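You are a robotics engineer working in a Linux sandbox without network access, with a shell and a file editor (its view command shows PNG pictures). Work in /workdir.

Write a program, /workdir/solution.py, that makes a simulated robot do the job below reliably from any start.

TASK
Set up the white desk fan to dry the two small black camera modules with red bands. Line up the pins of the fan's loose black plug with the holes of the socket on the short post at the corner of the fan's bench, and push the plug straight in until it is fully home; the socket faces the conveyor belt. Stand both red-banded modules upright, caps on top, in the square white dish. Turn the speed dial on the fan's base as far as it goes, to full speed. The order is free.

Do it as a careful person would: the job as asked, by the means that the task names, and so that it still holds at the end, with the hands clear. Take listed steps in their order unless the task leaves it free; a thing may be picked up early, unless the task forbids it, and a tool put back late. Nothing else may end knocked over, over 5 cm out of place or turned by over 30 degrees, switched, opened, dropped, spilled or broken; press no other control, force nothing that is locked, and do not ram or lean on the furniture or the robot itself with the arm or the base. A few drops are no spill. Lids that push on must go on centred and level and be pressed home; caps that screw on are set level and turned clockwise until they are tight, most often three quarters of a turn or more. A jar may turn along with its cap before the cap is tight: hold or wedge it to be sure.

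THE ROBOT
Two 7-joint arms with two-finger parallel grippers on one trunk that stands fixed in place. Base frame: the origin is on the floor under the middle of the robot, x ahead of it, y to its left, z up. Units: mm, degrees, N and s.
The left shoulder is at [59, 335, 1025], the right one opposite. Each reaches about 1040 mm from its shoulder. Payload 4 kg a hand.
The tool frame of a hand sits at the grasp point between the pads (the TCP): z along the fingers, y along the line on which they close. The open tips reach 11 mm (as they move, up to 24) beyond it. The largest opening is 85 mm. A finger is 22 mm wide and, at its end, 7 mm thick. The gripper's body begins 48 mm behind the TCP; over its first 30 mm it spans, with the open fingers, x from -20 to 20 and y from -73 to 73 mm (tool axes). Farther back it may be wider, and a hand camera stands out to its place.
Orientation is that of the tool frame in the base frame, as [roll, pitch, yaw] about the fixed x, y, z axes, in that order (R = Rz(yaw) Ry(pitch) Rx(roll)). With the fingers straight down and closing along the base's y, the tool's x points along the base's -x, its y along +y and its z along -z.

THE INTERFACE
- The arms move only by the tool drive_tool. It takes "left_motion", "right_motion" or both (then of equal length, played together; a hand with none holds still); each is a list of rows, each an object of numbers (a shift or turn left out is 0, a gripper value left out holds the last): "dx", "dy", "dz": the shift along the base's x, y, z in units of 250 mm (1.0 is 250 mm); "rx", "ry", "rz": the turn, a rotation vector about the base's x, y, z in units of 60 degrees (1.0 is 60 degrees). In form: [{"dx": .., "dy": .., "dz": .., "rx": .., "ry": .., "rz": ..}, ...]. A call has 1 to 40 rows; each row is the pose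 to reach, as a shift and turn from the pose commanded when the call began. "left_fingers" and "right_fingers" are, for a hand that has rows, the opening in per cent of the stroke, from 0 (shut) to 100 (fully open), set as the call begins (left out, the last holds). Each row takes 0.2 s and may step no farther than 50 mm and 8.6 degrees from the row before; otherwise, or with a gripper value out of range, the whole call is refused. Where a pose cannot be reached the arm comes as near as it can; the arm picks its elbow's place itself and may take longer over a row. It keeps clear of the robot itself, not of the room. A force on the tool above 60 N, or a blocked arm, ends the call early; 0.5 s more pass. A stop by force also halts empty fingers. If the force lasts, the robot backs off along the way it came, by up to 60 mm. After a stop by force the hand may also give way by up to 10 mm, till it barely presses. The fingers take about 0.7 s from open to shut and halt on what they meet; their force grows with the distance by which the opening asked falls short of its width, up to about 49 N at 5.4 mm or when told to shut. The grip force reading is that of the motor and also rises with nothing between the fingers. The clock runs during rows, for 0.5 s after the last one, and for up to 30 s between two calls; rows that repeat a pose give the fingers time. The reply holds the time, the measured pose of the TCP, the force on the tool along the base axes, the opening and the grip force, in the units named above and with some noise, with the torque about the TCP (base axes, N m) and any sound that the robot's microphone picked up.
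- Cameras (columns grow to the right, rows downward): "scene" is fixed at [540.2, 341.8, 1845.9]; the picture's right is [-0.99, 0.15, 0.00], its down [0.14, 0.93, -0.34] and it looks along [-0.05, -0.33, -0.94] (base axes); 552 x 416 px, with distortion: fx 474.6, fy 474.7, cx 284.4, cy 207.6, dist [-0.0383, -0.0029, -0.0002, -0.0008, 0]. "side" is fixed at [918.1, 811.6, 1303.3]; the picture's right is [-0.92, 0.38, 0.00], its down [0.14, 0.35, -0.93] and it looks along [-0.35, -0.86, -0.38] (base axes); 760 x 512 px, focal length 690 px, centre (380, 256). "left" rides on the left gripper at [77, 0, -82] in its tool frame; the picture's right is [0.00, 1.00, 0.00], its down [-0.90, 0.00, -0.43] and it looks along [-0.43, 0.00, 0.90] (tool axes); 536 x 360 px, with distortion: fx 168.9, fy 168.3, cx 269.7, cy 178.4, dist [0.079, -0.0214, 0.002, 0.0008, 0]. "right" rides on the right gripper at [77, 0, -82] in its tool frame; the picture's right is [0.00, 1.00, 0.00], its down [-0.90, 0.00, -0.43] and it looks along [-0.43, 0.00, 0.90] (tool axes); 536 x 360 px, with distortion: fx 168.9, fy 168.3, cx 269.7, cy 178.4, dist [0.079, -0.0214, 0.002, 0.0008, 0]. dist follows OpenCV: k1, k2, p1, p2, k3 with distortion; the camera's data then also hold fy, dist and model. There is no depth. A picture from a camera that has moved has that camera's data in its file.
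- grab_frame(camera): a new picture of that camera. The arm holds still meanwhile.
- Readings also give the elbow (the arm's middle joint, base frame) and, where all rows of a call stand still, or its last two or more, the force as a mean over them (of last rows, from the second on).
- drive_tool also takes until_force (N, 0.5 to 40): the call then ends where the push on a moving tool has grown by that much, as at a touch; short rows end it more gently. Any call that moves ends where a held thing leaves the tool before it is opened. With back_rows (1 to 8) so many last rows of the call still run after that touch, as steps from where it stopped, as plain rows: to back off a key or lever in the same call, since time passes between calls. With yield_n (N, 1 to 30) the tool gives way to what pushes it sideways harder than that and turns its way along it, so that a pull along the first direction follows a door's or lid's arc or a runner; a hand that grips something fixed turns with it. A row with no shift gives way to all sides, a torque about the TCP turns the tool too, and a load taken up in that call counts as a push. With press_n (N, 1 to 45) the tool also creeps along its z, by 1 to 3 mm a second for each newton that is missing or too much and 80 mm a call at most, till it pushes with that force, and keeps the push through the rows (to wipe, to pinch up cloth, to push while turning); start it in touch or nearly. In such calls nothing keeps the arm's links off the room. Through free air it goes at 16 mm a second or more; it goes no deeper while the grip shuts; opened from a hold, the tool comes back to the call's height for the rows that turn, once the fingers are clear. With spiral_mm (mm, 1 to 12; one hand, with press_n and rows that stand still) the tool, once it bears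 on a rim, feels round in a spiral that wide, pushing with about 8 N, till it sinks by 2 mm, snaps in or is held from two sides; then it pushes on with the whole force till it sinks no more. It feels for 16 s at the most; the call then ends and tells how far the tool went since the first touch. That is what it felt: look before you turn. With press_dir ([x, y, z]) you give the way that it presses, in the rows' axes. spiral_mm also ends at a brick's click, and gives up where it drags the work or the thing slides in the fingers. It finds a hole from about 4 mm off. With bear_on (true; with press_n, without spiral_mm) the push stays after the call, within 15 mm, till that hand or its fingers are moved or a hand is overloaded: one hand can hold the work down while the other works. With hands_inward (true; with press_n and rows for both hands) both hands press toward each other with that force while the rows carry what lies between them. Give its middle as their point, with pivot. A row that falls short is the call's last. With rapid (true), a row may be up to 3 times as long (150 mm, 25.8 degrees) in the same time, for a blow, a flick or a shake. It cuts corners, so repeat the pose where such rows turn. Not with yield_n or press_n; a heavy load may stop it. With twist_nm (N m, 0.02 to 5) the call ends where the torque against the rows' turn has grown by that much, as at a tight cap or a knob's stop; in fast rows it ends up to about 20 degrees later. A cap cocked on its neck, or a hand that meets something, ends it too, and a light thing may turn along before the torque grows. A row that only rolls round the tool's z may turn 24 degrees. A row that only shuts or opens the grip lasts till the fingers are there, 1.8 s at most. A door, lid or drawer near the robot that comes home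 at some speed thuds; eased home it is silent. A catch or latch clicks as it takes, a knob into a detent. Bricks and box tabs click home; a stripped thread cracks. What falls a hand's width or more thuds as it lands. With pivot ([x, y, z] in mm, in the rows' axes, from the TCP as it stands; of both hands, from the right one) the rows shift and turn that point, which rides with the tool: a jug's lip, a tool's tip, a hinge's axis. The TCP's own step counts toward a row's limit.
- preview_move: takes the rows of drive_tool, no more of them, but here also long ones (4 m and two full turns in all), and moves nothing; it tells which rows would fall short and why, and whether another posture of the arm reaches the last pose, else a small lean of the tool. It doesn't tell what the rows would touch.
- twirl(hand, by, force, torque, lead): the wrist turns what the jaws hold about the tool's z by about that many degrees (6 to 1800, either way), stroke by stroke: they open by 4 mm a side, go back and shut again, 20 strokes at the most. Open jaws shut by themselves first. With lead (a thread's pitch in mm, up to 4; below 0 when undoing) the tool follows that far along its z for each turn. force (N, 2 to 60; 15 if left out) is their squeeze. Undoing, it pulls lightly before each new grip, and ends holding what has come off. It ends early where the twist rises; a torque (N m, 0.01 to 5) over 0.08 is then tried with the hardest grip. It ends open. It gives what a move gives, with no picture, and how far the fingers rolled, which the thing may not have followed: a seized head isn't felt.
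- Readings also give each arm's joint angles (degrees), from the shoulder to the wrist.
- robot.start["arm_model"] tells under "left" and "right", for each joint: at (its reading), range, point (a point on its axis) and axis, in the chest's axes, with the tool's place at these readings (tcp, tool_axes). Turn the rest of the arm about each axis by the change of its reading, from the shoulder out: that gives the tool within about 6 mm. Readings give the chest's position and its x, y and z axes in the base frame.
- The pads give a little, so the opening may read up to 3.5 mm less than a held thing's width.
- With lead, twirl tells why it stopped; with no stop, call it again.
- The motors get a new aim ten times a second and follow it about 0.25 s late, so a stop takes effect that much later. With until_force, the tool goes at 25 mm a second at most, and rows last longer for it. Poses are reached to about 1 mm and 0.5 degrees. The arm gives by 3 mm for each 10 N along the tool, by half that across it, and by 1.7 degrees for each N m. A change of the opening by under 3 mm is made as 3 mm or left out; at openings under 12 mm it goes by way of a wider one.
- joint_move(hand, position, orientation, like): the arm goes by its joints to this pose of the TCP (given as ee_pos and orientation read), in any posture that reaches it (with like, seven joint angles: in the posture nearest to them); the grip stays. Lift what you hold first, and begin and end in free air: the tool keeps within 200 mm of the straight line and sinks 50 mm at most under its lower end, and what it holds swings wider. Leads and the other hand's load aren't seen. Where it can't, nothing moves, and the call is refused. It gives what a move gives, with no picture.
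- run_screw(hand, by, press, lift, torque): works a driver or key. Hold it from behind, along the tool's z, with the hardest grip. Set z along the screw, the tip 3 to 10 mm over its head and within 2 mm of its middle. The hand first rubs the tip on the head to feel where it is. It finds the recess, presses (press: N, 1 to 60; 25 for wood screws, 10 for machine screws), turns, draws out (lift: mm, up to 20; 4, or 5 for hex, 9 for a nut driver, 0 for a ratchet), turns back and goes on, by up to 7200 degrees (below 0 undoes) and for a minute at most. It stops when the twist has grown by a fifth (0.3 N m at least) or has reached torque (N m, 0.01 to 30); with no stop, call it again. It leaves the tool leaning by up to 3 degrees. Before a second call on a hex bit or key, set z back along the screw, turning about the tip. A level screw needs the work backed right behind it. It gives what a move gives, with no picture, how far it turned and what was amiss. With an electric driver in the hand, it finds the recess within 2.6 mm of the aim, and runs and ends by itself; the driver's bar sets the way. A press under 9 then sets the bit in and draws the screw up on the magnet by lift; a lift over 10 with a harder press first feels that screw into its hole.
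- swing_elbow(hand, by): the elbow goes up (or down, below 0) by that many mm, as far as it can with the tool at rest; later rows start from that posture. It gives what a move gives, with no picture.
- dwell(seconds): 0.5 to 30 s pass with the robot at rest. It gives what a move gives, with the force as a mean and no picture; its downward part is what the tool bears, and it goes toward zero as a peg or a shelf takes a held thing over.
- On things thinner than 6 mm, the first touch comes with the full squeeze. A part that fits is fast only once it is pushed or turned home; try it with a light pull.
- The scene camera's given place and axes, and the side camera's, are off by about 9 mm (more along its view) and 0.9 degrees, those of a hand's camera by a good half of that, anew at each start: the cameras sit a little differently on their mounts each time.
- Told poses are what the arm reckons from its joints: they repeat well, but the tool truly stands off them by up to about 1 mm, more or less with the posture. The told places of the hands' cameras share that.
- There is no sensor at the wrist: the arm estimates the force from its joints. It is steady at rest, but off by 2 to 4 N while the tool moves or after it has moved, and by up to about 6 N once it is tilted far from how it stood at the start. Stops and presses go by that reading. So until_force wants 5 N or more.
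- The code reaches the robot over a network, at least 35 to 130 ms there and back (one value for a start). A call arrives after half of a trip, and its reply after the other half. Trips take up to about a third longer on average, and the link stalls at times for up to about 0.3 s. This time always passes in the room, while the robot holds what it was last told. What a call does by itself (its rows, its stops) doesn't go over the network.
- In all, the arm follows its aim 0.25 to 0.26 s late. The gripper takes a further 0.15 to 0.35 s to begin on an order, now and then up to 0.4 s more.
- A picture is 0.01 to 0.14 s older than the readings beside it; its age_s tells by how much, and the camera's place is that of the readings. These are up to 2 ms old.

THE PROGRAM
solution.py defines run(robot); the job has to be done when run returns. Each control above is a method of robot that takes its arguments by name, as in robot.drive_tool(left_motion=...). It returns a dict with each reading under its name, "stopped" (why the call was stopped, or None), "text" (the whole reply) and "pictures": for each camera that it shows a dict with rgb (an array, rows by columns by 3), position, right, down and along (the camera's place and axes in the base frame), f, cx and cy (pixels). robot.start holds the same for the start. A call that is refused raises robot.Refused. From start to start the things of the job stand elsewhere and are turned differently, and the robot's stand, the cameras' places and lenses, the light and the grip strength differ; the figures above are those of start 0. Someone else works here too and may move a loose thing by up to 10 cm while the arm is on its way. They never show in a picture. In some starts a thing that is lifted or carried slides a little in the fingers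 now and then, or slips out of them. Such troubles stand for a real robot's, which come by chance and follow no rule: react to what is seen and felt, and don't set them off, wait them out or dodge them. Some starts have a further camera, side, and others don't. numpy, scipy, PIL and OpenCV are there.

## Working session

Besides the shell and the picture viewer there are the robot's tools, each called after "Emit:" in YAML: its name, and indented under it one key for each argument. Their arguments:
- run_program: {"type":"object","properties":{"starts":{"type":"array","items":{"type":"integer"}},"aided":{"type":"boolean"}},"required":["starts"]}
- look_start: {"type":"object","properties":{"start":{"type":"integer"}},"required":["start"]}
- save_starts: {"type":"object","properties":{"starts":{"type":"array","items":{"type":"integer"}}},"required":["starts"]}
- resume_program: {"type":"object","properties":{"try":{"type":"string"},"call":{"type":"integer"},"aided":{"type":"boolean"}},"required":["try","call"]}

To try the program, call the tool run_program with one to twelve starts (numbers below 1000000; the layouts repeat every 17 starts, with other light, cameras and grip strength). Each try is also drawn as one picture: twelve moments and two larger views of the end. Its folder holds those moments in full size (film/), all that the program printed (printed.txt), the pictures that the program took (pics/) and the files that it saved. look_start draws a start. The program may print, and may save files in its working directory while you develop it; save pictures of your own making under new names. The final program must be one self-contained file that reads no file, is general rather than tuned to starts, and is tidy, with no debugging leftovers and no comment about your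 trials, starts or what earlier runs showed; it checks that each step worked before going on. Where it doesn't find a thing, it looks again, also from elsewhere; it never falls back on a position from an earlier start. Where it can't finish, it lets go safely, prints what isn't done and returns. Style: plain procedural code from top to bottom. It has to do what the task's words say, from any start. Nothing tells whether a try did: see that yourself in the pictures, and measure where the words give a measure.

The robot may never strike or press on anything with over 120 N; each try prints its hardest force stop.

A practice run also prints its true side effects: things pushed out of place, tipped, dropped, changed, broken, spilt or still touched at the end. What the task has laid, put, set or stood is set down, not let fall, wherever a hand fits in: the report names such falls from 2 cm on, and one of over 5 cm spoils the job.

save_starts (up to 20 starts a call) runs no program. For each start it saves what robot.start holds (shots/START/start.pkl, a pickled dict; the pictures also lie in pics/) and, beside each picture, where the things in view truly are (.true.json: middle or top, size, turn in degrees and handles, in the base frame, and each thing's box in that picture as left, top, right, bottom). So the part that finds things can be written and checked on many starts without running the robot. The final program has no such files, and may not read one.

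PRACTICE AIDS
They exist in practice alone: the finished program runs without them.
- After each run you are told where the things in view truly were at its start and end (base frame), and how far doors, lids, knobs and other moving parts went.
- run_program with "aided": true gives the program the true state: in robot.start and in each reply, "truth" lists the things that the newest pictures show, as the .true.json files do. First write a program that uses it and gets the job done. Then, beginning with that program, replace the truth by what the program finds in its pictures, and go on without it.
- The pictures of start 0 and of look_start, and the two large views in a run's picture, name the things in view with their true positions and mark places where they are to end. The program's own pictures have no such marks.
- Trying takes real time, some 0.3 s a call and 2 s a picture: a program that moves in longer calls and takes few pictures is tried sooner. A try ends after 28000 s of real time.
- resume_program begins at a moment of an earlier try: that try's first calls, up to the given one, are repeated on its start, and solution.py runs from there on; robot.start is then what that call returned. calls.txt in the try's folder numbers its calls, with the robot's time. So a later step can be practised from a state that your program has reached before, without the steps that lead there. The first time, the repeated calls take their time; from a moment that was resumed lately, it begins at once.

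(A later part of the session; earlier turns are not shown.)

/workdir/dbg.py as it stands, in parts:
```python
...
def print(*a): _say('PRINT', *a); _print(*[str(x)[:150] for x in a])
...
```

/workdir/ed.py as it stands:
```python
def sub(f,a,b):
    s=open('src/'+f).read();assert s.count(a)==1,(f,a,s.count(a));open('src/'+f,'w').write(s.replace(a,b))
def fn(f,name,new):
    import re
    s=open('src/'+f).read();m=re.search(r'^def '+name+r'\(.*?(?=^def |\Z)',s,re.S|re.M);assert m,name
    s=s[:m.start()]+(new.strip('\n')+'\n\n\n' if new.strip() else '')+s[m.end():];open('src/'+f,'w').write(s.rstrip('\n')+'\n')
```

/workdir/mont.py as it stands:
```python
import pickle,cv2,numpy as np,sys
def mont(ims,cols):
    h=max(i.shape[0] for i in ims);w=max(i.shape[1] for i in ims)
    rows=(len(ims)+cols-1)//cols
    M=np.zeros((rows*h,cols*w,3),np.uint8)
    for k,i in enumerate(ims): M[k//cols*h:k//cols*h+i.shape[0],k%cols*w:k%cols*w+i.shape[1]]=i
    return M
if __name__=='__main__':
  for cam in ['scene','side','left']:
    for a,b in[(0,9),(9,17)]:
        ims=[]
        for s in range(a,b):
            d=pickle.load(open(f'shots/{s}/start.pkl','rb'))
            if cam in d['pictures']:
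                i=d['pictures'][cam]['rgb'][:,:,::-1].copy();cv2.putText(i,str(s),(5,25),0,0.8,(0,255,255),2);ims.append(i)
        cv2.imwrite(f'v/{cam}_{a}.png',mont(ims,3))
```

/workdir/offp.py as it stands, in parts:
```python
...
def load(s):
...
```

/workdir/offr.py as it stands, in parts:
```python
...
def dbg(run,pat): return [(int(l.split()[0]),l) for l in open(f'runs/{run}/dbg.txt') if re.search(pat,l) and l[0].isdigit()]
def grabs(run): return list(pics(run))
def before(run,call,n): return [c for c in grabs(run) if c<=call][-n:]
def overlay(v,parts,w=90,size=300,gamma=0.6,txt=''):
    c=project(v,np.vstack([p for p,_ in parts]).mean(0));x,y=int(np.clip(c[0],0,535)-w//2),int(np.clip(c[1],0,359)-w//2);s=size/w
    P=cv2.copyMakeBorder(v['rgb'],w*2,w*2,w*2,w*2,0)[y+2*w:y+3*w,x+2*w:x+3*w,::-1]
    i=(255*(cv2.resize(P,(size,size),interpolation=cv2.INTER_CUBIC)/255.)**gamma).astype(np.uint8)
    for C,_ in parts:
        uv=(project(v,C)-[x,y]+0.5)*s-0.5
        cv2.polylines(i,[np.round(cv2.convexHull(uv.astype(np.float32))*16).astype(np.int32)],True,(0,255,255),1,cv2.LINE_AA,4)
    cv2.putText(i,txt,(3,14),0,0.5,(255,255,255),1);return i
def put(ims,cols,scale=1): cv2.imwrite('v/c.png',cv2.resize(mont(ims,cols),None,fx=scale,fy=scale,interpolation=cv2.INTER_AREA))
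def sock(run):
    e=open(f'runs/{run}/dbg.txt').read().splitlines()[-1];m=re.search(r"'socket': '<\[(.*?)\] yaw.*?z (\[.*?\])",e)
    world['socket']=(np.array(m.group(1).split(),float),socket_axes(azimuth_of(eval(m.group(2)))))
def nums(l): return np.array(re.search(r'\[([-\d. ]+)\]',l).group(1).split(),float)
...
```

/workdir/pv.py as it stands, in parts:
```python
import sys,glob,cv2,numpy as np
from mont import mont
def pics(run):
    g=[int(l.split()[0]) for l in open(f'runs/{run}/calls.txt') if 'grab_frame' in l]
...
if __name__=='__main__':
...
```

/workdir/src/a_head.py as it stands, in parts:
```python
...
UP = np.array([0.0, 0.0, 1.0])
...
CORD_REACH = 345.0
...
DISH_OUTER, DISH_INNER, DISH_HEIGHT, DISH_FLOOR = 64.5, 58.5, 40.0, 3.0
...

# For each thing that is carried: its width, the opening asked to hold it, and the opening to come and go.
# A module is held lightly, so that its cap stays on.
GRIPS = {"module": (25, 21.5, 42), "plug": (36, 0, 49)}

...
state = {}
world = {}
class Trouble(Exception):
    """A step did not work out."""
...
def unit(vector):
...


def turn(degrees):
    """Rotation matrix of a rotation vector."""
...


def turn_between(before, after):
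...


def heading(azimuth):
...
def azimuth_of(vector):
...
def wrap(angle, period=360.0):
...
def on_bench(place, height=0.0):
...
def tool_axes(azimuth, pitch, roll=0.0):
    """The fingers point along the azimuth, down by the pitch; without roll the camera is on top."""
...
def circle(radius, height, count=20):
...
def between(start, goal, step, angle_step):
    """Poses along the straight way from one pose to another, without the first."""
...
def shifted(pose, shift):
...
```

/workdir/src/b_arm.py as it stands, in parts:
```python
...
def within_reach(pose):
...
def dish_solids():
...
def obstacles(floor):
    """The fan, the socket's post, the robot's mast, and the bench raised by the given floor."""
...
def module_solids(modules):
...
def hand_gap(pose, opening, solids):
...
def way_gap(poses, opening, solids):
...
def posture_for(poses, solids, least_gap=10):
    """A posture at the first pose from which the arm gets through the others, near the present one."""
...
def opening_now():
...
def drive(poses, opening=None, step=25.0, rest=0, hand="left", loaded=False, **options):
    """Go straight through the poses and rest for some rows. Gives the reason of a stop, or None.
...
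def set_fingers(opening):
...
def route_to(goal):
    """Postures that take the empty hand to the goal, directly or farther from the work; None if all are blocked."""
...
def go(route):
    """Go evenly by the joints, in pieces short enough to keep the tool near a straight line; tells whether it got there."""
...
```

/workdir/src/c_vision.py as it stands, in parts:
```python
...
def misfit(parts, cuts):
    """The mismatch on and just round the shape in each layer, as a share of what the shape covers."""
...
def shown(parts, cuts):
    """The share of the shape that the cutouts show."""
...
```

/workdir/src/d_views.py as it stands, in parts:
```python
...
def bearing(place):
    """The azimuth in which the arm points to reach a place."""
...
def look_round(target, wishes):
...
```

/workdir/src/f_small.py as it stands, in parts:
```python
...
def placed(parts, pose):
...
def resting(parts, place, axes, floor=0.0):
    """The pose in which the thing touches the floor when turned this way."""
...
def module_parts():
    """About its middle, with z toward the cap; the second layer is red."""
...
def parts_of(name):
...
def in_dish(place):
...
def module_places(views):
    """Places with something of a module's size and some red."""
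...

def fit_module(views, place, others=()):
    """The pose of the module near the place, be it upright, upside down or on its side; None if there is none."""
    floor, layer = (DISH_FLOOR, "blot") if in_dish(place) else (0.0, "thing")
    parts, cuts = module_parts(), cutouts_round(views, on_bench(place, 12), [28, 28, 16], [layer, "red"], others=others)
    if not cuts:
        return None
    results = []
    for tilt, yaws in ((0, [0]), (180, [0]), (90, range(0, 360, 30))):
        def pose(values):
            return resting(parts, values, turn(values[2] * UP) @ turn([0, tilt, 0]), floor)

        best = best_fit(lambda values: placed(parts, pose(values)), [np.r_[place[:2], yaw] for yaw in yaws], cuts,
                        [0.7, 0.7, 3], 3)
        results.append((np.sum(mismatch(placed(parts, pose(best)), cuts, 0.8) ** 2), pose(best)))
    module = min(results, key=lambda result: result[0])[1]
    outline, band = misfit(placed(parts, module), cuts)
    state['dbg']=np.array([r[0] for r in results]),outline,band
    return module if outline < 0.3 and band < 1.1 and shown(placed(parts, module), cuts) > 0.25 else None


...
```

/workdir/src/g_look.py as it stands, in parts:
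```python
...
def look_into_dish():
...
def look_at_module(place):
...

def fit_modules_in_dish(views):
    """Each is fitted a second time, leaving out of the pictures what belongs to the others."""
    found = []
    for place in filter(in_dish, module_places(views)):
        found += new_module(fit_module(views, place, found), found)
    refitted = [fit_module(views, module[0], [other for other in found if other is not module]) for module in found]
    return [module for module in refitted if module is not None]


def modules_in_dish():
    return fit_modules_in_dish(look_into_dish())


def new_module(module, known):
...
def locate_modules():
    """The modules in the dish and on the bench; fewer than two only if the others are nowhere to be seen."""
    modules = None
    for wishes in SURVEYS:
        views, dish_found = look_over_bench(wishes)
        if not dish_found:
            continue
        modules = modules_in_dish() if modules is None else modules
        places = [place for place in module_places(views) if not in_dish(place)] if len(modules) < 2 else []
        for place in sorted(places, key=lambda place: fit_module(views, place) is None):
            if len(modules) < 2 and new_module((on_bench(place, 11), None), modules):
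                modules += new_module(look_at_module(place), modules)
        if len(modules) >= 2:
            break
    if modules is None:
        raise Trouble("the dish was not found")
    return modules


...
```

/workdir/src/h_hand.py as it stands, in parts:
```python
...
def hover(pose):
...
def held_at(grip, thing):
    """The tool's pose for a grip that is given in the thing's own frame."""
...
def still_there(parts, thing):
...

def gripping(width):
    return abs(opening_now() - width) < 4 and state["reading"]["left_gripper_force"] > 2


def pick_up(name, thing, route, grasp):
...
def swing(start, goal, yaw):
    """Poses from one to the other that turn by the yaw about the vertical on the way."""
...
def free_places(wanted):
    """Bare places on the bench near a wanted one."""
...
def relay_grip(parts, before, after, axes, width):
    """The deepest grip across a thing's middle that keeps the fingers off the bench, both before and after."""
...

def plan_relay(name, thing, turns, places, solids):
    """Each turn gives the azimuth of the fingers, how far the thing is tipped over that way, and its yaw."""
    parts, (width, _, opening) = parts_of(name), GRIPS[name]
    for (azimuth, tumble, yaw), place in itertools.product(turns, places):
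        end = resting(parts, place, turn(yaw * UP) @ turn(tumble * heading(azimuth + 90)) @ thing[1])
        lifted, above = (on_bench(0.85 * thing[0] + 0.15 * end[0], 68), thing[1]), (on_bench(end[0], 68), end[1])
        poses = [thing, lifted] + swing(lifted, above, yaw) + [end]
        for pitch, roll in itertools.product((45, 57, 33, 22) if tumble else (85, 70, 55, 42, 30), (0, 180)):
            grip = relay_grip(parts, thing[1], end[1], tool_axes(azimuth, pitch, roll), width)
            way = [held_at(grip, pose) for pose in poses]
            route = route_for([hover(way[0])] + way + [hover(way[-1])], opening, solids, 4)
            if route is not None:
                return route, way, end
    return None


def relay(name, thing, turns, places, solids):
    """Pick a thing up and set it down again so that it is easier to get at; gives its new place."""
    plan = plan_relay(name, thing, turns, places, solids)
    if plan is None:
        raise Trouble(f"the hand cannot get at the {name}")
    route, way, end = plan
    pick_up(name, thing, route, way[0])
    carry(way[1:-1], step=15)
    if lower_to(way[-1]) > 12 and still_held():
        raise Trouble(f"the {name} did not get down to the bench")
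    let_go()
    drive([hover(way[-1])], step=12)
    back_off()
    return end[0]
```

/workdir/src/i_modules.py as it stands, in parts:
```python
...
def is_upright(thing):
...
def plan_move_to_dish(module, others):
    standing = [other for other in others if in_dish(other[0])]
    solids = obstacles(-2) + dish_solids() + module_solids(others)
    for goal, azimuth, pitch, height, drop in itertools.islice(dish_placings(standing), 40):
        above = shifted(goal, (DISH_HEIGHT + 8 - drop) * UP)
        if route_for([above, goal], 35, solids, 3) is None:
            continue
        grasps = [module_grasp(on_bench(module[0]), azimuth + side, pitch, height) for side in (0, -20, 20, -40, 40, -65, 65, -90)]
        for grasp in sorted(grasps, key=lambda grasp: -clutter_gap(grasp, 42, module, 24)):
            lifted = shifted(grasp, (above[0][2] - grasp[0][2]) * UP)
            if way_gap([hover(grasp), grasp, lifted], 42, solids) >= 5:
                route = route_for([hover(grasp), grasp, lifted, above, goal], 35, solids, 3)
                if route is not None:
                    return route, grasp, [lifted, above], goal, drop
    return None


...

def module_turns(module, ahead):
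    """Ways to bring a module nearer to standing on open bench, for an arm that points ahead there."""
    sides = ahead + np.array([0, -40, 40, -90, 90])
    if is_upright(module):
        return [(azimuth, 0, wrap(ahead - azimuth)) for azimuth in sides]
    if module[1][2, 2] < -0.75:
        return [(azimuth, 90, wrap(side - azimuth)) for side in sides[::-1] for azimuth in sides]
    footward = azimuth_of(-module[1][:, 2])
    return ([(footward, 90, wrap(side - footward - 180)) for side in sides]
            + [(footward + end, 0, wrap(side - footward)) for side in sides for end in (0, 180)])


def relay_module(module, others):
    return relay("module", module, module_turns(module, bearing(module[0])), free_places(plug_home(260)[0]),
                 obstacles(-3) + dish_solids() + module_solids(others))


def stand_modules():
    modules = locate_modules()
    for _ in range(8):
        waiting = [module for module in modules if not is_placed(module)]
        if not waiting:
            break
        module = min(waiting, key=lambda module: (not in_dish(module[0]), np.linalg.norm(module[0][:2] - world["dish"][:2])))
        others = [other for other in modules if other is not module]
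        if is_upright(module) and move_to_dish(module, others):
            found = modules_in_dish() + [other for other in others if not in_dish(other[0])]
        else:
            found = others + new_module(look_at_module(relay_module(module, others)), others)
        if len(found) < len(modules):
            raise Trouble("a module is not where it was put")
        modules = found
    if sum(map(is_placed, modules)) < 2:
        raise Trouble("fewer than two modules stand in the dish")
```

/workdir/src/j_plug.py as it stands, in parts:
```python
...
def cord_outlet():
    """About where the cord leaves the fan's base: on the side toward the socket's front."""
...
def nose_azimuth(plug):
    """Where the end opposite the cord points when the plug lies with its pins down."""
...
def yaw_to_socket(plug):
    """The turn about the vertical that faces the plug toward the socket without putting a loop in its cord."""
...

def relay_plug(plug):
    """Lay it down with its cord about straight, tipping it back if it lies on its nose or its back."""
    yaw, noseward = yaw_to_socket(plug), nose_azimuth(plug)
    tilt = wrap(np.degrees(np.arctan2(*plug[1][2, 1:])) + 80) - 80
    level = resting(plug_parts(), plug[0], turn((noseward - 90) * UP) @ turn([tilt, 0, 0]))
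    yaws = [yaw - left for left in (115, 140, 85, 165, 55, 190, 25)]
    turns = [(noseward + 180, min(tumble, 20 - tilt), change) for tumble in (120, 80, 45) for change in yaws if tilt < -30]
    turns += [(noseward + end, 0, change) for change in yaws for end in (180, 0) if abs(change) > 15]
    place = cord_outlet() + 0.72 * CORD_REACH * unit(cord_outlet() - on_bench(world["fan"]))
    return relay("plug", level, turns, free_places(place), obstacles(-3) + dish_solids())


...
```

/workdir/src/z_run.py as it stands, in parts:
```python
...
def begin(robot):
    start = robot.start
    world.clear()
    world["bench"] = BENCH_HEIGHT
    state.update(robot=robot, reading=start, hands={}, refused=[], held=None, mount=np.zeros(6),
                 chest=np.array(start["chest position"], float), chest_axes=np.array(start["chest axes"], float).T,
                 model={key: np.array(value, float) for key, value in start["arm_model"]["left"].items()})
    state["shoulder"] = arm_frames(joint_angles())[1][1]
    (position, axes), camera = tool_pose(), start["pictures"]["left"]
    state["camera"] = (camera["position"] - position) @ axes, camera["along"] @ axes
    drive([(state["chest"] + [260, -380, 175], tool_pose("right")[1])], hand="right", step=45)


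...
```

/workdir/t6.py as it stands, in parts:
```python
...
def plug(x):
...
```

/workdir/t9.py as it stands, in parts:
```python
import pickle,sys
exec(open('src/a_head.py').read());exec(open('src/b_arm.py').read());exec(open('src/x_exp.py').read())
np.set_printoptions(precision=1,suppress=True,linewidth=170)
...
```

```bash
cd /workdir && grep -h -B0 "push_in\|leaves\|left the" runs/02[0-7]_*/dbg.txt | grep -v "push_in True.*True)" | cut -c1-220; echo; grep -H "push_in True.*True)" runs/02[2-7]_*/dbg.txt | sed 's/runs.//; s/.dbg.txt.*push_in True//' | cut -c1-90 | awk '{printf "%s | ", $0; if (NR%2==0) print ""}'
```

```text
--
--
--
--
87 t=187 drive_tool STOP stopped in row 4 (left hand): the held thing left the tool; the commanded pose is now  [544.2 262.2 850.4] [ 0.5  3.8 -1.8] 22.1
--
117 t=252 drive_tool STOP stopped in row 12 (left hand): the held thing left the tool; the commanded pose is no  [702.9 150.3 849.5] [-0.1  2.2  0.7] 21.6
--
--
67 t=144 drive_tool STOP stopped in row 4 (left hand): the held thing left the tool; the commanded pose is now  [636.1 140.9 850.8] [-0.8  1.2 -1.4] 21.5
--
--
82 t=174 drive_tool STOP stopped in row 6 (left hand): the held thing left the tool; the commanded pose is now  [667.1 178.6 850.5] [-1.9 -0.1 -0.3] 21.2
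--
--
167 t=394 drive_tool STOP stopped in row 3 (left hand): the held thing left the tool; the commanded pose is now  [538.7 198.7 828.6] [-0.6 -0.1  0.4] 20.9
--
282 t=676 drive_tool STOP stopped in row 4 (left hand): the held thing left the tool; the commanded pose is now  [535.6 200.5 823.5] [ 0.3  0.3 -0.3] 22.0
--
--
--
--
--
--
--
--
--
--
--
--
124 t=271 drive_tool STOP stopped in row 3 (left hand): the held thing left the tool; the commanded pose is now  [479.8 138.  839. ] [ 0.6  1.7 -1.8] 24.9
--
--
--
--
--
--
--
--
--
--

023_start18 ((-1.6512301541164693), ([ 1.14, -2.03, -1.65]), True) | 023_start20 ((5.2967135064222015), ([-0.43,  0.17,  0.77]), True) | 
023_start22 ((0.777514275291097), ([-0.46, -0.12,  0.71]), True) | 023_start25 ((9.678066044518655), ([-0.23, -0.66,  4.16]), True) | 
023_start26 ((6.114896752199959), ([0.03, 0.03, 1.17]), True) | 023_start28 ((1.230641250250921), ([ 0.16, -1.39,  1.16]), True) | 
023_start31 ((4.749983986114988), ([ 0.25, -0.01,  0.79]), True) | 023_start38 ((6.667435977793869), ([0.3 , 0.14, 2.28]), True) | 
025_start33 ((5.665792134101109), ([ 0.91, -0.33,  0.29]), True) | 025_start34 ((8.088458140883738), ([0.13, 1.13, 0.52]), True) | 
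025_start35 ((3.9445557907163704), ([ 0.4 , -0.28, -0.23]), True) | 025_start36 ((2.0674067251937704), ([0.18, 0.32, 1.43]), True) | 
025_start41 ((3.7237730594688108), ([ 0.13, -1.14, -0.16]), True) | 025_start46 ((1.881442663245543), ([-0.15,  0.25,  1.88]), True) | 
025_start47 ((4.198756793900981), ([-0.58,  0.17,  0.31]), True) | 025_start55 ((0.506175648784596), ([ 0.2 , -1.34,  0.51]), True) | 
027_start37 ((4.909546571445896), ([-0.01, -0.57,  1.44]), True) | 027_start39 ((5.431859239393271), ([0.6 , 1.05, 1.33]), True) | 
027_start40 ((4.860033210656675), ([0.51, 0.3 , 0.55]), True) | 027_start42 ((5.3270943123100984), ([-0.03, -0.82, -0.19]), True) | 
027_start43 ((3.9453763686889274), ([-0.34,  0.07, -0.37]), True) | 027_start44 ((1.4410026556948394), ([0.09, 0.17, 1.44]), True) | 
027_start45 ((-0.23081560046817218), ([-0.83, -0.52, -0.16]), True) | 027_start47 ((0.14392692148728778), ([-0.71,  0.91,  0.14]), True) | 
027_start48 ((2.82366010471984), ([ 0.27, -0.45,  2.75]), True) | 027_start49 ((6.113904789083999), ([1.  , 1.1 , 1.38]), True) | 
027_start58 ((3.633651345034683), ([-0.14,  0.28, -0.68]), True) | 027_start64 ((4.432473866305382), ([-0.15,  0.45,  0.4 ]), True) | 
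```

```bash
cd /workdir && for s in 0 3 7; do echo == $s; grep "PRINT\|fit_module\|module_places\|plan_\|STOP\|still_there" runs/028_start$s/dbg.txt | cut -c1-170 | awk '/TEST DROP/{n++} n>=1' | sed -n 1,22p; grep fit_dish runs/028_start$s/dbg.txt | tail -1 | cut -c1-80; done; cat offp.py
```

```text
== 0
66 t=135 PRINT TEST DROP module 10 17 [747. 127. 844.]
66 t=135 PRINT stand_modules: the module slipped out of the fingers
82 t=164 module_places [[770. 111.], [ 977. -228.], [1079.  -99.], [1100. -108.], [1061. -108.]] 
82 t=164 module_places [[659. 375.], [581. 225.], [761. 114.], [1079.  -96.], [1061. -108.]] 
82 t=164 fit_module None (([1117.24, 1059.62,  891.79]), (0.6431893), (1.5725325))
82 t=164 fit_module <[580.7 226.3 771.3] yaw -4 z [0.0, 0.0, 1.0]> (([ 58.62,  88.37, 172.21]), (0.1444678), (0.556494))
82 t=164 fit_module <[767.3 110.1 771.3] yaw 10 z [0.0, 0.0, 1.0]> (([ 73.59, 111.41, 181.78]), (0.19712563), (0.43522242))
82 t=164 fit_module None (([968.76, 941.01, 955.89]), (0.98865515), (3.1113865))
82 t=164 fit_module None (([1130.42, 1092.92, 1102.58]), (1.0478864), (3.0813303))
90 t=185 fit_module <[580.3 225.7 771.3] yaw -21 z [0.0, 0.0, 1.0]> (([ 99.06, 289.01, 427.15]), (0.081795596), (0.37005365))
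99 t=208 fit_module <[766.6 112.2 771.3] yaw -4 z [0.0, 0.0, 1.0]> (([ 85.78, 210.55, 391.7 ]), (0.11933033), (0.28081384))
99 t=208 plan_move_to_dish True 
102 t=217 still_there True [0.07]
107 t=229 PRINT TEST DROP module 7 10 [800.  90. 844.]
107 t=229 PRINT stand_modules: the module slipped out of the fingers
123 t=258 module_places [[809.  66.], [1082. -102.], [ 977. -228.], [1103. -108.], [ 983. -249.]] 
123 t=258 fit_module <[807.5  67.5 776.3] yaw -17 z [0.96, -0.29, 0.0]> (([636.7 , 633.31, 265.7 ]), (0.14972912), (0.29052445))
123 t=258 fit_module <[807.5  67.5 776.3] yaw -17 z [0.96, -0.29, 0.0]> (([645.5 , 639.27, 271.5 ]), (0.1495893), (0.29193255))
123 t=258 module_places [[659. 375.], [581. 225.], [1073.  -96.], [ 707. -348.]] 
123 t=258 fit_module None (([1162.65, 1102.85,  908.81]), (0.6219107), (1.4122813))
123 t=258 fit_module <[580.5 226.2 771.3] yaw 7 z [0.0, 0.0, 1.0]> (([ 56.46,  91.12, 170.37]), (0.1357575), (0.5525767))
123 t=258 fit_module None (([888.55, 859.23, 863.68]), (1.0330545), (3.550363))
726 t=1529 fit_dish [859.3  60.6  73.7] [0.01]
== 3
65 t=141 PRINT TEST DROP module 15 19 [770.  48. 844.]
65 t=141 PRINT stand_modules: the module slipped out of the fingers
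82 t=173 module_places [[824.  30.], [1046. -132.], [ 944. -261.], [1067. -141.], [ 953. -279.]] 
82 t=173 fit_module <[823.9  32.9 775.7] yaw -248 z [-0.38, 0.93, 0.0]> (([427.11, 412.83,  75.56]), (0.0538666), (0.21116754))
82 t=173 fit_module <[823.8  32.9 775.7] yaw -248 z [-0.38, 0.93, 0.0]> (([434.58, 420.84,  82.21]), (0.054360643), (0.21104808))
82 t=173 module_places [[623. 339.], [545. 192.], [830.  24.], [1046. -120.], [1028. -129.]] 
82 t=173 fit_module None (([1148.4 , 1103.43,  927.13]), (0.6820184), (1.425529))
82 t=173 fit_module <[544.5 192.6 770.7] yaw 8 z [0.0, 0.0, 1.0]> (([ 68.65,  89.12, 183.16]), (0.10697534), (0.60790867))
82 t=173 fit_module None (([991.48, 958.69, 975.91]), (0.94256675), (2.8173995))
82 t=173 fit_module None (([1030.48,  992.18, 1006.35]), (1.1020062), (2.994465))
90 t=194 fit_module <[545.  191.9 770.7] yaw 0 z [0.0, 0.0, 1.0]> (([198.11, 364.99, 493.65]), (0.07078561), (0.43389222))
90 t=194 plan_relay False 
90 t=194 PRINT stand_modules: the hand cannot get at the module
109 t=240 module_places [[824.  30.], [1046. -135.], [ 944. -261.], [1067. -141.], [ 953. -279.]] 
109 t=240 fit_module <[823.8  32.9 775.7] yaw -247 z [-0.39, 0.92, 0.0]> (([427.29, 410.64,  77.74]), (0.060202103), (0.2170975))
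109 t=240 fit_module <[823.9  32.8 775.7] yaw -247 z [-0.39, 0.92, 0.0]> (([432.43, 415.19,  82.17]), (0.05979664), (0.21779779))
109 t=240 module_places [[623. 342.], [545. 192.], [830.  24.], [1046. -120.], [1028. -129.]] 
109 t=240 fit_module None (([1117.99, 1072.15,  899.39]), (0.6942769), (1.4592123))
109 t=240 fit_module <[544.5 192.4 770.7] yaw 2 z [0.0, 0.0, 1.0]> (([ 58.2 ,  78.86, 170.22]), (0.10287501), (0.60760516))
109 t=240 fit_module None (([950.43, 918.97, 945.07]), (1.0169927), (3.0645487))
109 t=240 fit_module None (([1072.71, 1031.54, 1044.86]), (1.0651222), (3.0845509))
117 t=261 fit_module <[544.9 191.9 770.7] yaw -9 z [0.0, 0.0, 1.0]> (([142.94, 313.71, 447.06]), (0.07567438), (0.46380296))
706 t=1716 fit_dish [829.9   6.4  26.9] [0.02]
== 7
66 t=147 PRINT TEST DROP module 20 29 [871.  74. 846.]
66 t=147 PRINT stand_modules: the module slipped out of the fingers
80 t=174 module_places [[911.  57.], [ 986. -231.]] 
80 t=174 module_places [[656. 375.], [578. 228.], [911.  54.], [902.  72.], [929.  45.]] 
80 t=174 fit_module None (([1232.45, 1174.92,  989.44]), (0.65970165), (1.8543426))
80 t=174 fit_module <[579.3 226.4 771.5] yaw 14 z [0.0, 0.0, 1.0]> (([ 49.08,  77.76, 166.14]), (0.10989115), (0.56032795))
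80 t=174 fit_module <[910.5  59.8 773.5] yaw -15 z [0.97, -0.26, 0.0]> (([248.48, 146.02,  84.9 ]), (0.10368029), (1.0721769))
80 t=174 fit_module None (([261.72, 158.39, 127.5 ]), (0.10270967), (1.173736))
80 t=174 fit_module <[910.3  59.9 773.5] yaw -15 z [0.96, -0.27, 0.0]> (([258.41, 155.3 ,  93.68]), (0.10474262), (1.0652866))
89 t=200 fit_module <[579.4 226.1 771.5] yaw -8 z [0.0, 0.0, 1.0]> (([ 57.16, 262.97, 358.67]), (0.06754025), (0.32450765))
97 t=219 fit_module <[912.9  56.  773.5] yaw -26 z [0.9, -0.43, 0.0]> (([491.43, 418.48, 135.8 ]), (0.079690985), (0.595915))
97 t=219 plan_relay True 
100 t=229 still_there True [0.07]
105 t=244 PRINT TEST DROP module 22 30 [654. 217. 845.]
105 t=244 PRINT stand_modules: the module slipped out of the fingers
119 t=270 module_places [[ 986. -231.]] 
119 t=270 module_places [[659. 375.], [608. 228.], [578. 228.], [ 716. -345.]] 
119 t=270 fit_module None (([1209.47, 1146.89,  964.91]), (0.6539041), (1.7418019))
119 t=270 fit_module None (([856.03, 753.57, 628.58]), (0.3727223), (0.847655))
119 t=270 fit_module None (([791.43, 771.4 , 635.39]), (0.4097258), (0.8319324))
119 t=270 fit_module None (([367.03, 362.76, 343.76]), (0.9876059), (0.6718238))
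128 t=294 fit_module None (([1880.95, 1859.23, 1547.22]), (0.48089144), (1.4311509))
929 t=2292 fit_dish [988.7 -17.5  24.3] [0.01]
import pickle,sys,json,glob,time
for f in sorted(glob.glob('src/[a-k]_*.py'))+['src/z_run.py']: exec(compile(open(f).read(),f,'exec'))
np.set_printoptions(precision=1,suppress=True,linewidth=170)
from fake import Fake
def load(s):
    F=Fake(s,globals());begin(F);T=F.start['truth']
    def get(n): return [t for t in T if t['name']==n]
    s=np.array(get('socket')[0]['centre']);n=heading(45);d=s[:2]+[318,-132]
    di=[t for t in get('weighing dish') if 'top' in t][0];p=get('desk fan plug')[0]
    P=Rotation.from_euler('ZXY',[p['yaw'],p['tilt'],0],degrees=True).as_matrix()
    world.update(fan=d-64.5*heading(20)[:2],dial=d,fan_azimuth=20.,socket=(s+n*11.4,socket_axes(45)),dish=np.array([*di['top'][:2],di['yaw']]),clutter=np.zeros((0,3)))
    world['free']=(plan_distance(world['fan'])>160)&(plan_distance(s)>110)&(plan_distance(world['dish'])>140)
    survey(SURVEYS[0])
    return (np.array(p['centre'])+9.5*P[:,2],P),[(np.r_[s[:2]+o,771.],np.eye(3)) for o in([285,143],[193,192])]
def pa(R): return round(azimuth_of(R[:,2])),round(-np.degrees(np.arcsin(R[2,2])))
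```

```bash
cd /workdir && cp -r src src_bak_028 && nproc && cat > q1.py <<'E'
exec(open('offp.py').read())
from multiprocessing import Pool
def one(s):
    load(s);rng=np.random.default_rng(s);parts=module_parts();D=world['dish'];R=turn(D[2]*UP);out=[]
    solids=obstacles(-3)+dish_solids()
    for k in range(24):
        ax=turn(rng.uniform(0,360)*UP)@turn([0,90,0])
        loc=placed(parts,(np.zeros(3),R.T@ax));P=np.vstack([p for p,_ in loc]);lo,hi=-DISH_INNER-P.min(0)[:2],DISH_INNER-P.max(0)[:2]
        xy=np.clip(rng.uniform(-55,55,2),lo,hi);m=resting(parts,on_bench(D)+R@np.r_[xy,0],ax,DISH_FLOOR)
        foot=azimuth_of(-ax[:,2]);res={}
        def ok(az,pitch,shift,opening,margin):
            axes=tool_axes(az,pitch);g=held_at(relay_grip(parts,ax,ax,axes,25),m);g=shifted(g,shift[0]*heading(az)+shift[1]*UP)
            if not within_reach(g) or hand_gap(g,opening,solids)<margin: return False
            return posture_for([g,shifted(g,50*UP)],solids) is not None
        pit=(85,70,55,42,30);b=bearing(m[0])
        def anyof(azs,shifts,opening,margin): return any(ok(a,p,sh,opening,margin) for a in azs for p in pit for sh in shifts if p>80 or abs(wrap(a-b))<100)
        al=[foot+90*i for i in range(4)];al15=[a+d for a in al for d in (0,-15,15)];free=[D[2]+15*i for i in range(24)]
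        S=[(0,0)];S2=[(0,5),(-6,5),(6,5)]
        out.append([anyof(al[::2],S,42,4),anyof(al,S,42,4),anyof(al,S2,36,2),anyof(al15,S2,38,2),anyof(free,S,42,3),anyof(free,S2,42,2),anyof(free,S2,38,2)])
    return s,D,np.mean(out,0)
with Pool(4) as p:
    r=p.map(one,range(17))
np.set_printoptions(precision=2)
for x in r: print(x[0],x[1].round(),x[2])
print(np.mean([x[2] for x in r],0))
E
OMP_NUM_THREADS=1 timeout 570 python q1.py
```

```text
2
0 [857.  65.  74.] [0.   0.12 0.29 0.33 0.29 0.5  0.5 ]
1 [863.  15.  87.] [0.   0.   0.12 0.21 0.12 0.29 0.29]
2 [855.  32.   0.] [0.12 0.12 0.17 0.25 0.17 0.25 0.29]
3 [830.   6. 118.] [0.08 0.12 0.25 0.29 0.29 0.54 0.54]
4 [ 882.  -59. -152.] [0.08 0.08 0.12 0.25 0.17 0.33 0.33]
5 [856.  97. -97.] [0.   0.   0.25 0.33 0.38 0.5  0.5 ]
6 [ 907. -106. -119.] [0.   0.   0.08 0.04 0.04 0.04 0.04]
7 [990. -17. 115.] [0. 0. 0. 0. 0. 0. 0.]
8 [826.  55.  63.] [0.   0.04 0.42 0.54 0.42 0.62 0.62]
9 [809.  74.  54.] [0.   0.   0.29 0.42 0.38 0.46 0.42]
10 [ 907.  -66. -155.] [0.   0.   0.04 0.08 0.04 0.08 0.08]
11 [784. 114. -14.] [0.12 0.21 0.42 0.42 0.42 0.62 0.46]
12 [878. -26. 143.] [0.04 0.04 0.17 0.21 0.17 0.38 0.33]
13 [999. -39. 121.] [0. 0. 0. 0. 0. 0. 0.]
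14 [856.  78. -37.] [0.04 0.08 0.25 0.38 0.38 0.5  0.54]
15 [829.  52. -36.] [0.08 0.12 0.17 0.42 0.33 0.5  0.46]
16 [914. -26.  35.] [0.   0.   0.04 0.08 0.04 0.12 0.12]
[0.03 0.06 0.18 0.25 0.21 0.34 0.33]
```

```bash
cd /workdir && cat ed.py && cat > e1.py <<'E'
from ed import *
sub('src/a_head.py','''# For each thing that is carried: its width, the opening asked to hold it, and the opening to come and go.
# A module is held lightly, so that its cap stays on.
GRIPS = {"module": (25, 21.5, 42), "plug": (36, 0, 49)}''','''# For each thing that is carried: its width, how far the fingers are told to close beyond that, and their opening
# to come and go. A module is held lightly, so that its cap stays on.
GRIPS = {"module": (25, 4.4, 42), "plug": (36, 60, 49)}''')
fn('src/b_arm.py','way_gap','''def way_gap(poses, opening, solids, needed=-np.inf):
    """The hand's least clearance on straight moves through the poses, or the first one that is less than needed."""
    least = np.inf
    for pose in poses + [pose for start, goal in zip(poses, poses[1:]) for pose in between(start, goal, 12, 8)[:-1]]:
        least = min(least, hand_gap(pose, opening, solids))
        if least < needed:
            break
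    return least
''')
fn('src/b_arm.py','route_for','''def failed_before(pose):
    return any(np.linalg.norm(pose[0] - grasp[0]) < 12 and np.linalg.norm(turn_between(pose[1], grasp[1])) < 11
               for grasp in state["failed"])


def route_for(way, opening, solids, margin):
    """A route to a posture from which the hand gets through the poses with the margin all round, or None."""
    if not all(map(within_reach, way)) or any(map(failed_before, way)) or way_gap(way, opening, solids, margin) < margin:
        return None
    joints = posture_for(way, solids)
    return None if joints is None else route_to(joints)
''')
sub('src/z_run.py','refused=[], held=None','refused=[], failed=[], held=None')
fn('src/h_hand.py','gripping','''def gripping(width):
    """The pads give, so the opening reads less than the width of what they hold."""
    return -5 < opening_now() - width < 3.5 and state["reading"]["left_gripper_force"] > 2
''')
fn('src/h_hand.py','pick_up','''def pick_up(name, thing, route, grasp, closings=1):
    """A thing that may turn between the fingers takes several closings, each narrower than the last."""
    parts, (_, squeeze, opening) = parts_of(name), GRIPS[name]
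    if not go(route):
        raise Trouble(f"the arm found no way to the {name}")
    if not still_there(parts, thing):
        raise Trouble(f"the {name} has moved")
    if not drive([grasp], opening, step=8, rest=2, until_force=10):
        span = np.ptp(np.vstack([points for points, _ in placed(parts, thing)]) @ grasp[1][:, 1])
        for width in span - 3.5 * np.arange(closings):
            set_fingers(width - squeeze)
            if gripping(width):
                state["held"] = {"name": name, "width": opening_now(), "opening": opening, "trail": [grasp]}
                return
    state["failed"].append(grasp)
    raise Trouble(f"the fingers did not get hold of the {name}")
''')
fn('src/h_hand.py','plan_relay','''def plan_relay(name, thing, turns, places, solids):
    """Each turn gives the fingers' azimuth, how far the thing is tipped over that way, its yaw, and a shift of the grip."""
    parts, (width, _, opening) = parts_of(name), GRIPS[name]
    for azimuth, tumble, yaw, shift in turns:
        after = turn(yaw * UP) @ turn(tumble * heading(azimuth + 90)) @ thing[1]
        pitches = (45, 57, 33, 22) if tumble else (85, 70, 55, 42, 30)
        grips = [relay_grip(parts, thing[1], after, tool_axes(azimuth, pitch, roll), width)
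                 for pitch in pitches for roll in (0, 180)]
        grips = [shifted(grip, shift @ thing[1]) for grip in grips]
        grips = [grip for grip in grips if hand_gap(held_at(grip, thing), opening, solids) >= 2.5]
        for place, grip in itertools.product(places, grips):
            end = resting(parts, place, after)
            lifted, above = (on_bench(0.85 * thing[0] + 0.15 * end[0], 68), thing[1]), (on_bench(place, 68), after)
            if in_dish(thing[0]):
                lifted = on_bench(thing[0], 68), thing[1]
            way = [held_at(grip, pose) for pose in [thing, lifted] + swing(lifted, above, yaw) + [end]]
            route = route_for([hover(way[0])] + way + [hover(way[-1])], opening, solids, 2.5)
            if route is not None:
                return route, way, end
    return None
''')
sub('src/h_hand.py','pick_up(name, thing, route, way[0])','pick_up(name, thing, route, way[0], 4)')
fn('src/i_modules.py','module_turns','''def module_turns(module, ahead):
    """Ways to bring a module nearer to standing on open bench, and then any way at all to lift it from a tight spot."""
    sides, footward = ahead + np.array([0, -40, 40, -90, 90]), azimuth_of(-module[1][:, 2])
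    if is_upright(module):
        turns = [(azimuth, 0, wrap(ahead - azimuth)) for azimuth in sides]
    elif module[1][2, 2] < -0.75:
        turns = [(azimuth, 90, wrap(side - azimuth)) for side in sides[::-1] for azimuth in sides]
    else:
        turns = [(footward, 90, wrap(side - footward - 180)) for side in sides]
        turns += [(footward + end, 0, wrap(side - footward)) for side in sides for end in (0, 180)]
    azimuths = sorted(footward + np.arange(0, 360, 15), key=lambda azimuth: abs(wrap(azimuth - footward, 90)))
    return [(*way, np.zeros(3)) for way in turns] + [(azimuth, 0, 0, forward * heading(azimuth) + 4 * UP)
                                                     for forward in (0, -6, 6) for azimuth in azimuths]
''')
sub('src/i_modules.py','obstacles(-3) + dish_solids() + module_solids(others)','obstacles(-1.5) + dish_solids() + module_solids(others)')
E
python e1.py; grep -n "gripper_force" -r src | head; python - <<'E'
import pickle,glob
for f in sorted(glob.glob('/workdir/runs/027_*/log.pkl')):
    s,L=pickle.load(open(f,'rb'))
    print(f[14:26],[(o['left_width'],o['left_gripper_force']) for n,k,o in L if isinstance(o,dict) and n=='drive_tool' and (k.get('left_fingers') in (0,) or abs((k.get('left_fingers') or 0)-25.3)<.1)])
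E
```

```text
def sub(f,a,b):
    s=open('src/'+f).read();assert s.count(a)==1,(f,a,s.count(a));open('src/'+f,'w').write(s.replace(a,b))
def fn(f,name,new):
    import re
    s=open('src/'+f).read();m=re.search(r'^def '+name+r'\(.*?(?=^def |\Z)',s,re.S|re.M);assert m,name
    s=s[:m.start()]+(new.strip('\n')+'\n\n\n' if new.strip() else '')+s[m.end():];open('src/'+f,'w').write(s.rstrip('\n')+'\n')
src/h_hand.py:29:    return abs(opening_now() - width) < 4 and state["reading"]["left_gripper_force"] > 2
027_start37/ [(24.3, 17.8), (25.2, 17.0), (36.0, 60.5)]
027_start39/ [(25.2, 16.5), (25.2, 15.8), (36.0, 53.0)]
027_start40/ [(25.3, 20.3), (25.3, 19.0), (35.9, 49.5), (36.9, 49.8)]
027_start42/ [(25.3, 20.5), (25.3, 17.2), (35.8, 69.5)]
027_start43/ [(25.5, 31.8), (25.5, 31.2), (36.1, 66.1)]
027_start44/ [(26.0, 23.0), (24.0, 19.2), (36.0, 40.8)]
027_start45/ [(25.2, 21.2), (25.2, 20.8), (36.5, 43.3)]
027_start47/ [(24.4, 16.2), (23.9, 17.1), (36.1, 44.7)]
027_start48/ [(26.1, 16.6), (26.1, 20.0), (36.0, 41.6)]
027_start49/ [(25.5, 21.6), (25.2, 16.6), (36.0, 54.1)]
027_start58/ [(24.4, 16.5), (24.4, 20.4), (36.0, 42.7)]
027_start64/ [(24.5, 16.0), (25.9, 20.9), (36.0, 53.9)]Traceback (most recent call last):
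  File "/workdir/e1.py", line 2, in <module>
    sub('src/a_head.py','''# For each thing that is carried: its width, the opening asked to hold it, and the opening to come and go.
    ~~~^^^^^^^^^^^^^^^^^^^^^^^^^^^^^^^^^^^^^^^^^^^^^^^^^^^^^^^^^^^^^^^^^^^^^^^^^^^^^^^^^^^^^^^^^^^^^^^^^^^^^^^^^^^^^^^^^^^^^^^^^^^^^^
    # A module is held lightly, so that its cap stays on.
    ^^^^^^^^^^^^^^^^^^^^^^^^^^^^^^^^^^^^^^^^^^^^^^^^^^^^^
    GRIPS = {"module": (25, 21.5, 42), "plug": (36, 0, 49)}''','''# For each thing that is carried: its width, how far the fingers are told to close beyond that, and their opening
    ^^^^^^^^^^^^^^^^^^^^^^^^^^^^^^^^^^^^^^^^^^^^^^^^^^^^^^^^^^^^^^^^^^^^^^^^^^^^^^^^^^^^^^^^^^^^^^^^^^^^^^^^^^^^^^^^^^^^^^^^^^^^^^^^^^^^^^^^^^^^^^^^^^^^^^^^^^^^^^^^^^^^^^^^^^^^^^^
    # to come and go. A module is held lightly, so that its cap stays on.
    ^^^^^^^^^^^^^^^^^^^^^^^^^^^^^^^^^^^^^^^^^^^^^^^^^^^^^^^^^^^^^^^^^^^^^
    GRIPS = {"module": (25, 4.4, 42), "plug": (36, 60, 49)}''')
    ^^^^^^^^^^^^^^^^^^^^^^^^^^^^^^^^^^^^^^^^^^^^^^^^^^^^^^^^^^^
  File "/workdir/ed.py", line 2, in sub
    s=open('src/'+f).read();assert s.count(a)==1,(f,a,s.count(a));open('src/'+f,'w').write(s.replace(a,b))
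      ~~~~^^^^^^^^^^
FileNotFoundError: [Errno 2] No such file or directory: 'src/src/a_head.py'
```

```bash
cd /workdir && sed -i "s#'src/#'#g" e1.py && python - <<'E'
import re
s=open('/workdir/e1.py').read()
s=re.sub(r"fn\('h_hand.py','gripping'.*?\n'''\)\n","",s,flags=re.S)
open('/workdir/e1.py','w').write(s)
E
python e1.py && cat > e2.py <<'E'
from ed import *
sub('f_small.py','''def fit_module(views, place, others=()):
    """The pose of the module near the place, be it upright, upside down or on its side; None if there is none."""''',
'''def fit_module(views, place, others=(), tolerance=1.0):
    """The pose of the module near the place, be it upright, upside down or on its side; None if there is none."""''')
sub('f_small.py','''    outline, band = misfit(placed(parts, module), cuts)
    state['dbg']=np.array([r[0] for r in results]),outline,band
    return module if outline < 0.3 and band < 1.1 and shown(placed(parts, module), cuts) > 0.25 else None
''','''    outline, band = misfit(placed(parts, module), cuts) / tolerance
    state['dbg']=np.array([r[0] for r in results]),outline,band
    return module if outline < 0.3 and band < 1.1 and shown(placed(parts, module), cuts) > 0.25 else None


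def is_new(place, modules):
    return all(np.linalg.norm(place[:2] - module[0][:2]) > 19 for module in modules)


def fit_modules(views, places):
    """The modules at the places. They are fitted again, each without what belongs to the others in the pictures."""
    modules = []
    for place in places:
        module = fit_module(views, place, modules, 2) if is_new(place, modules) else None
        modules += [module] if module is not None and is_new(module[0], modules) else []
    for tolerance in (2, 1) if len(modules) > 1 else (1,):
        for _ in range(len(modules)):
            module = fit_module(views, modules.pop(0)[0], modules, tolerance)
            modules += [module] if module is not None and is_new(module[0], modules) else []
    return modules
''')
fn('g_look.py','look_at_module','''def modules_near(place):
    ahead = bearing(place)
    views = look_round(on_bench(place, 12), [(ahead - 55, 52, 210), (ahead + 5, 62, 200)])
    nearby = [other for other in module_places(views) if np.linalg.norm(other - place[:2]) < 60] if views else []
    return fit_modules(views, [other for other in nearby + [place] if not in_dish(other)])
''')
fn('g_look.py','fit_modules_in_dish','')
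fn('g_look.py','new_module','')
fn('g_look.py','modules_in_dish','''def modules_in_dish():
    views = look_into_dish()
    return fit_modules(views, filter(in_dish, module_places(views)))
''')
sub('g_look.py','''            if len(modules) < 2 and new_module((on_bench(place, 11), None), modules):
                modules += new_module(look_at_module(place), modules)
''','''            if len(modules) < 2 and is_new(place, modules):
                modules += [module for module in modules_near(place) if is_new(module[0], modules)]
''')
sub('i_modules.py','''            found = others + new_module(look_at_module(relay_module(module, others)), others)
''','''            found = others + [moved for moved in modules_near(relay_module(module, others)) if is_new(moved[0], others)]
''')
fn('j_plug.py','relay_plug','''def plug_turns(plug):
    """Ways to lay the plug on its pins with its cord about straight."""
    if abs(plug[1][2, 0]) > 0.7:
        # On its side, it is taken by its ends, above the cord's sleeve, and rolled over.
        return [(azimuth_of(side * plug[1][:, 2]), 70, yaw, 16 * UP) for side in (-1, 1) for yaw in (0, -60, 60)]
    noseward, tilt = nose_azimuth(plug), wrap(np.degrees(np.arctan2(*plug[1][2, 1:])) + 80) - 80
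    yaws = yaw_to_socket(plug) - np.array([115, 140, 85, 165, 55, 190, 25])
    turns = [(noseward + 180, min(tumble, 20 - tilt), yaw) for tumble in (120, 80, 45) for yaw in yaws if tilt < -30]
    turns += [(noseward + end, 0, yaw) for yaw in yaws for end in (180, 0) if abs(yaw) > 15]
    return [(*way, np.zeros(3)) for way in turns]


def relay_plug(plug):
    place = cord_outlet() + 0.72 * CORD_REACH * unit(cord_outlet() - on_bench(world["fan"]))
    return relay("plug", plug, plug_turns(plug), free_places(place), obstacles(-1.5) + dish_solids())
''')
E
python e2.py && cat > q2.py <<'E'
exec(open('offr.py').read())
run='028_start7';V=load(run,[c for c in grabs(run) if 105<c<150]);sock(run);print(list(V))
world['fan']=nums(dbg(run,'fit_fan')[-1][1]);world['dish']=nums(dbg(run,'fit_dish')[-1][1])
f=fit_module
def fit_module(*a):
    r=f(*a);print('  fit',np.array(a[1]),len(a[2]),a[3],None if r is None else (r[0],r[1][:,2]),state['dbg']);return r
ims=[]
for calls in (before(run,128,2),before(run,138,2)):
    views=[V[c] for c in calls];P=module_places(views);print(calls,P)
    t=time.time();M=fit_modules(views,[p for p in P if np.linalg.norm(p-[600,228])<60]);print(time.time()-t)
    ims+=[overlay(v,[p for m in M for p in placed(module_parts(),m)] or [(on_bench([600,228])+circle(3,0),0)],w=70) for v in views]
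put(ims,4)
E
python q2.py
```

```text
[110, 112, 114, 116, 119, 123, 128, 133, 137, 141, 146]
[123, 128] [array([653., 378.]), array([638., 486.]), array([674., 375.])]
6.079673767089844e-05
[133, 137] [array([608., 228.]), array([578., 228.])]
  fit [608. 228.] 0 2 (array([607.62, 225.35, 773.53]), array([-0.5 , -0.87,  0.  ])) (array([1253.13, 1168.69,  895.98], dtype=float32), np.float32(0.08281976), np.float32(0.21113536))
  fit [578. 228.] 1 2 (array([579.23, 226.14, 771.53]), array([0., 0., 1.])) (array([ 70.13, 204.03, 369.21], dtype=float32), np.float32(0.04199948), np.float32(0.19049686))
  fit [607.62 225.35 773.53] 1 2 (array([607.84, 225.43, 773.53]), array([-0.49, -0.87,  0.  ])) (array([465.3 , 384.17, 114.53], dtype=float32), np.float32(0.04741858), np.float32(0.20747863))
  fit [579.23 226.14 771.53] 1 2 (array([579.29, 226.09, 771.53]), array([0., 0., 1.])) (array([ 70.88, 205.68, 363.55], dtype=float32), np.float32(0.04265969), np.float32(0.18502504))
  fit [607.84 225.43 773.53] 1 1 (array([607.85, 225.33, 773.53]), array([-0.49, -0.87,  0.  ])) (array([463.81, 383.79, 114.44], dtype=float32), np.float32(0.096968845), np.float32(0.41053855))
  fit [579.29 226.09 771.53] 1 1 (array([579.29, 226.16, 771.53]), array([0., 0., 1.])) (array([ 71.01, 205.19, 363.92], dtype=float32), np.float32(0.08441628), np.float32(0.3802372))
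1.8877015113830566
```

View /workdir/v/c.png

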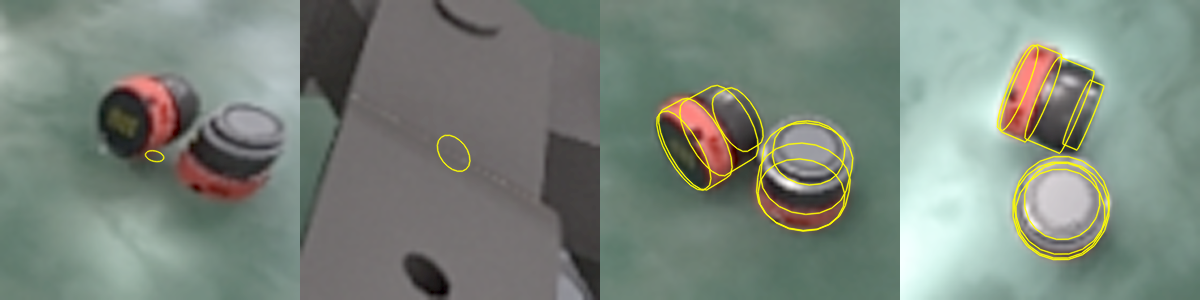

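```bash
cd /workdir && python pv.py 028_start7 123 133; sed -n 120,130p runs/028_start7/calls.txt | cut -c1-200; python - <<'E'
import pickle,numpy as np
s,L=pickle.load(open('/workdir/runs/028_start7/log.pkl','rb'))
for i in range(119,134):
    n,k,o=L[i]
    if 'left_width' in o: print(i+1,n,o['left_ee_pos'],o['left_orientation'],o['left_joint angles'])
E
```

```text
120 274.7 s joint_move
121 277.6 s joint_move
122 280.2 s joint_move
123 280.5 s grab_frame
124 283.5 s joint_move
125 286.1 s joint_move
126 290.2 s joint_move
127 294.2 s joint_move
128 294.3 s grab_frame
129 299.2 s joint_move
130 303.2 s joint_move
120 joint_move [981.1, 304.7, 957.1] [-150.9, -58.9, -40.3] [-9.6, 62.3, -22.3, 55.2, 65.6, 4.0, -29.0]
121 joint_move [875.1, 457.1, 978.3] [-145.8, -55.6, -53.7] [-31.3, 52.4, -23.4, 73.1, 105.2, -17.1, -53.1]
122 joint_move [601.7, 444.5, 832.1] [-179.7, -63.1, -51.2] [-55.0, 59.8, -21.1, 95.8, 118.3, -53.1, -35.2]
124 joint_move [526.6, 508.8, 908.6] [169.1, -37.7, -33.2] [-45.9, 36.2, -3.0, 97.2, 135.3, -59.2, -71.6]
125 joint_move [424.3, 573.2, 1042.0] [174.1, -23.2, -7.8] [-33.5, 12.2, 20.0, 99.0, 150.0, -66.1, -106.6]
126 joint_move [606.7, 472.0, 880.8] [-177.8, -34.4, 7.6] [-17.6, 29.5, -2.1, 114.8, 129.6, -2.1, -122.3]
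127 joint_move [591.2, 344.8, 837.9] [-179.9, -53.5, 24.0] [-5.2, 47.3, -28.9, 130.7, 130.0, 64.2, -158.0]
129 joint_move [592.5, 442.8, 885.6] [-175.9, -34.1, 1.4] [-17.2, 27.2, -4.8, 118.1, 132.5, -0.8, -121.8]
130 joint_move [399.3, 516.3, 1039.8] [174.2, -21.8, -16.5] [-30.5, 7.0, 17.9, 105.1, 153.3, -66.6, -103.7]
131 joint_move [504.0, 419.2, 906.8] [168.4, -36.7, -44.6] [-35.7, 32.8, 0.6, 103.9, 135.0, -60.2, -66.2]
132 joint_move [570.8, 309.9, 832.2] [-179.6, -63.3, -66.5] [-45.4, 58.7, -23.1, 102.4, 119.6, -51.6, -30.7]
134 joint_move [481.1, 326.9, 887.6] [169.0, -28.0, -31.9] [-31.8, 24.7, -15.0, 119.9, 137.8, -34.3, -91.7]
```

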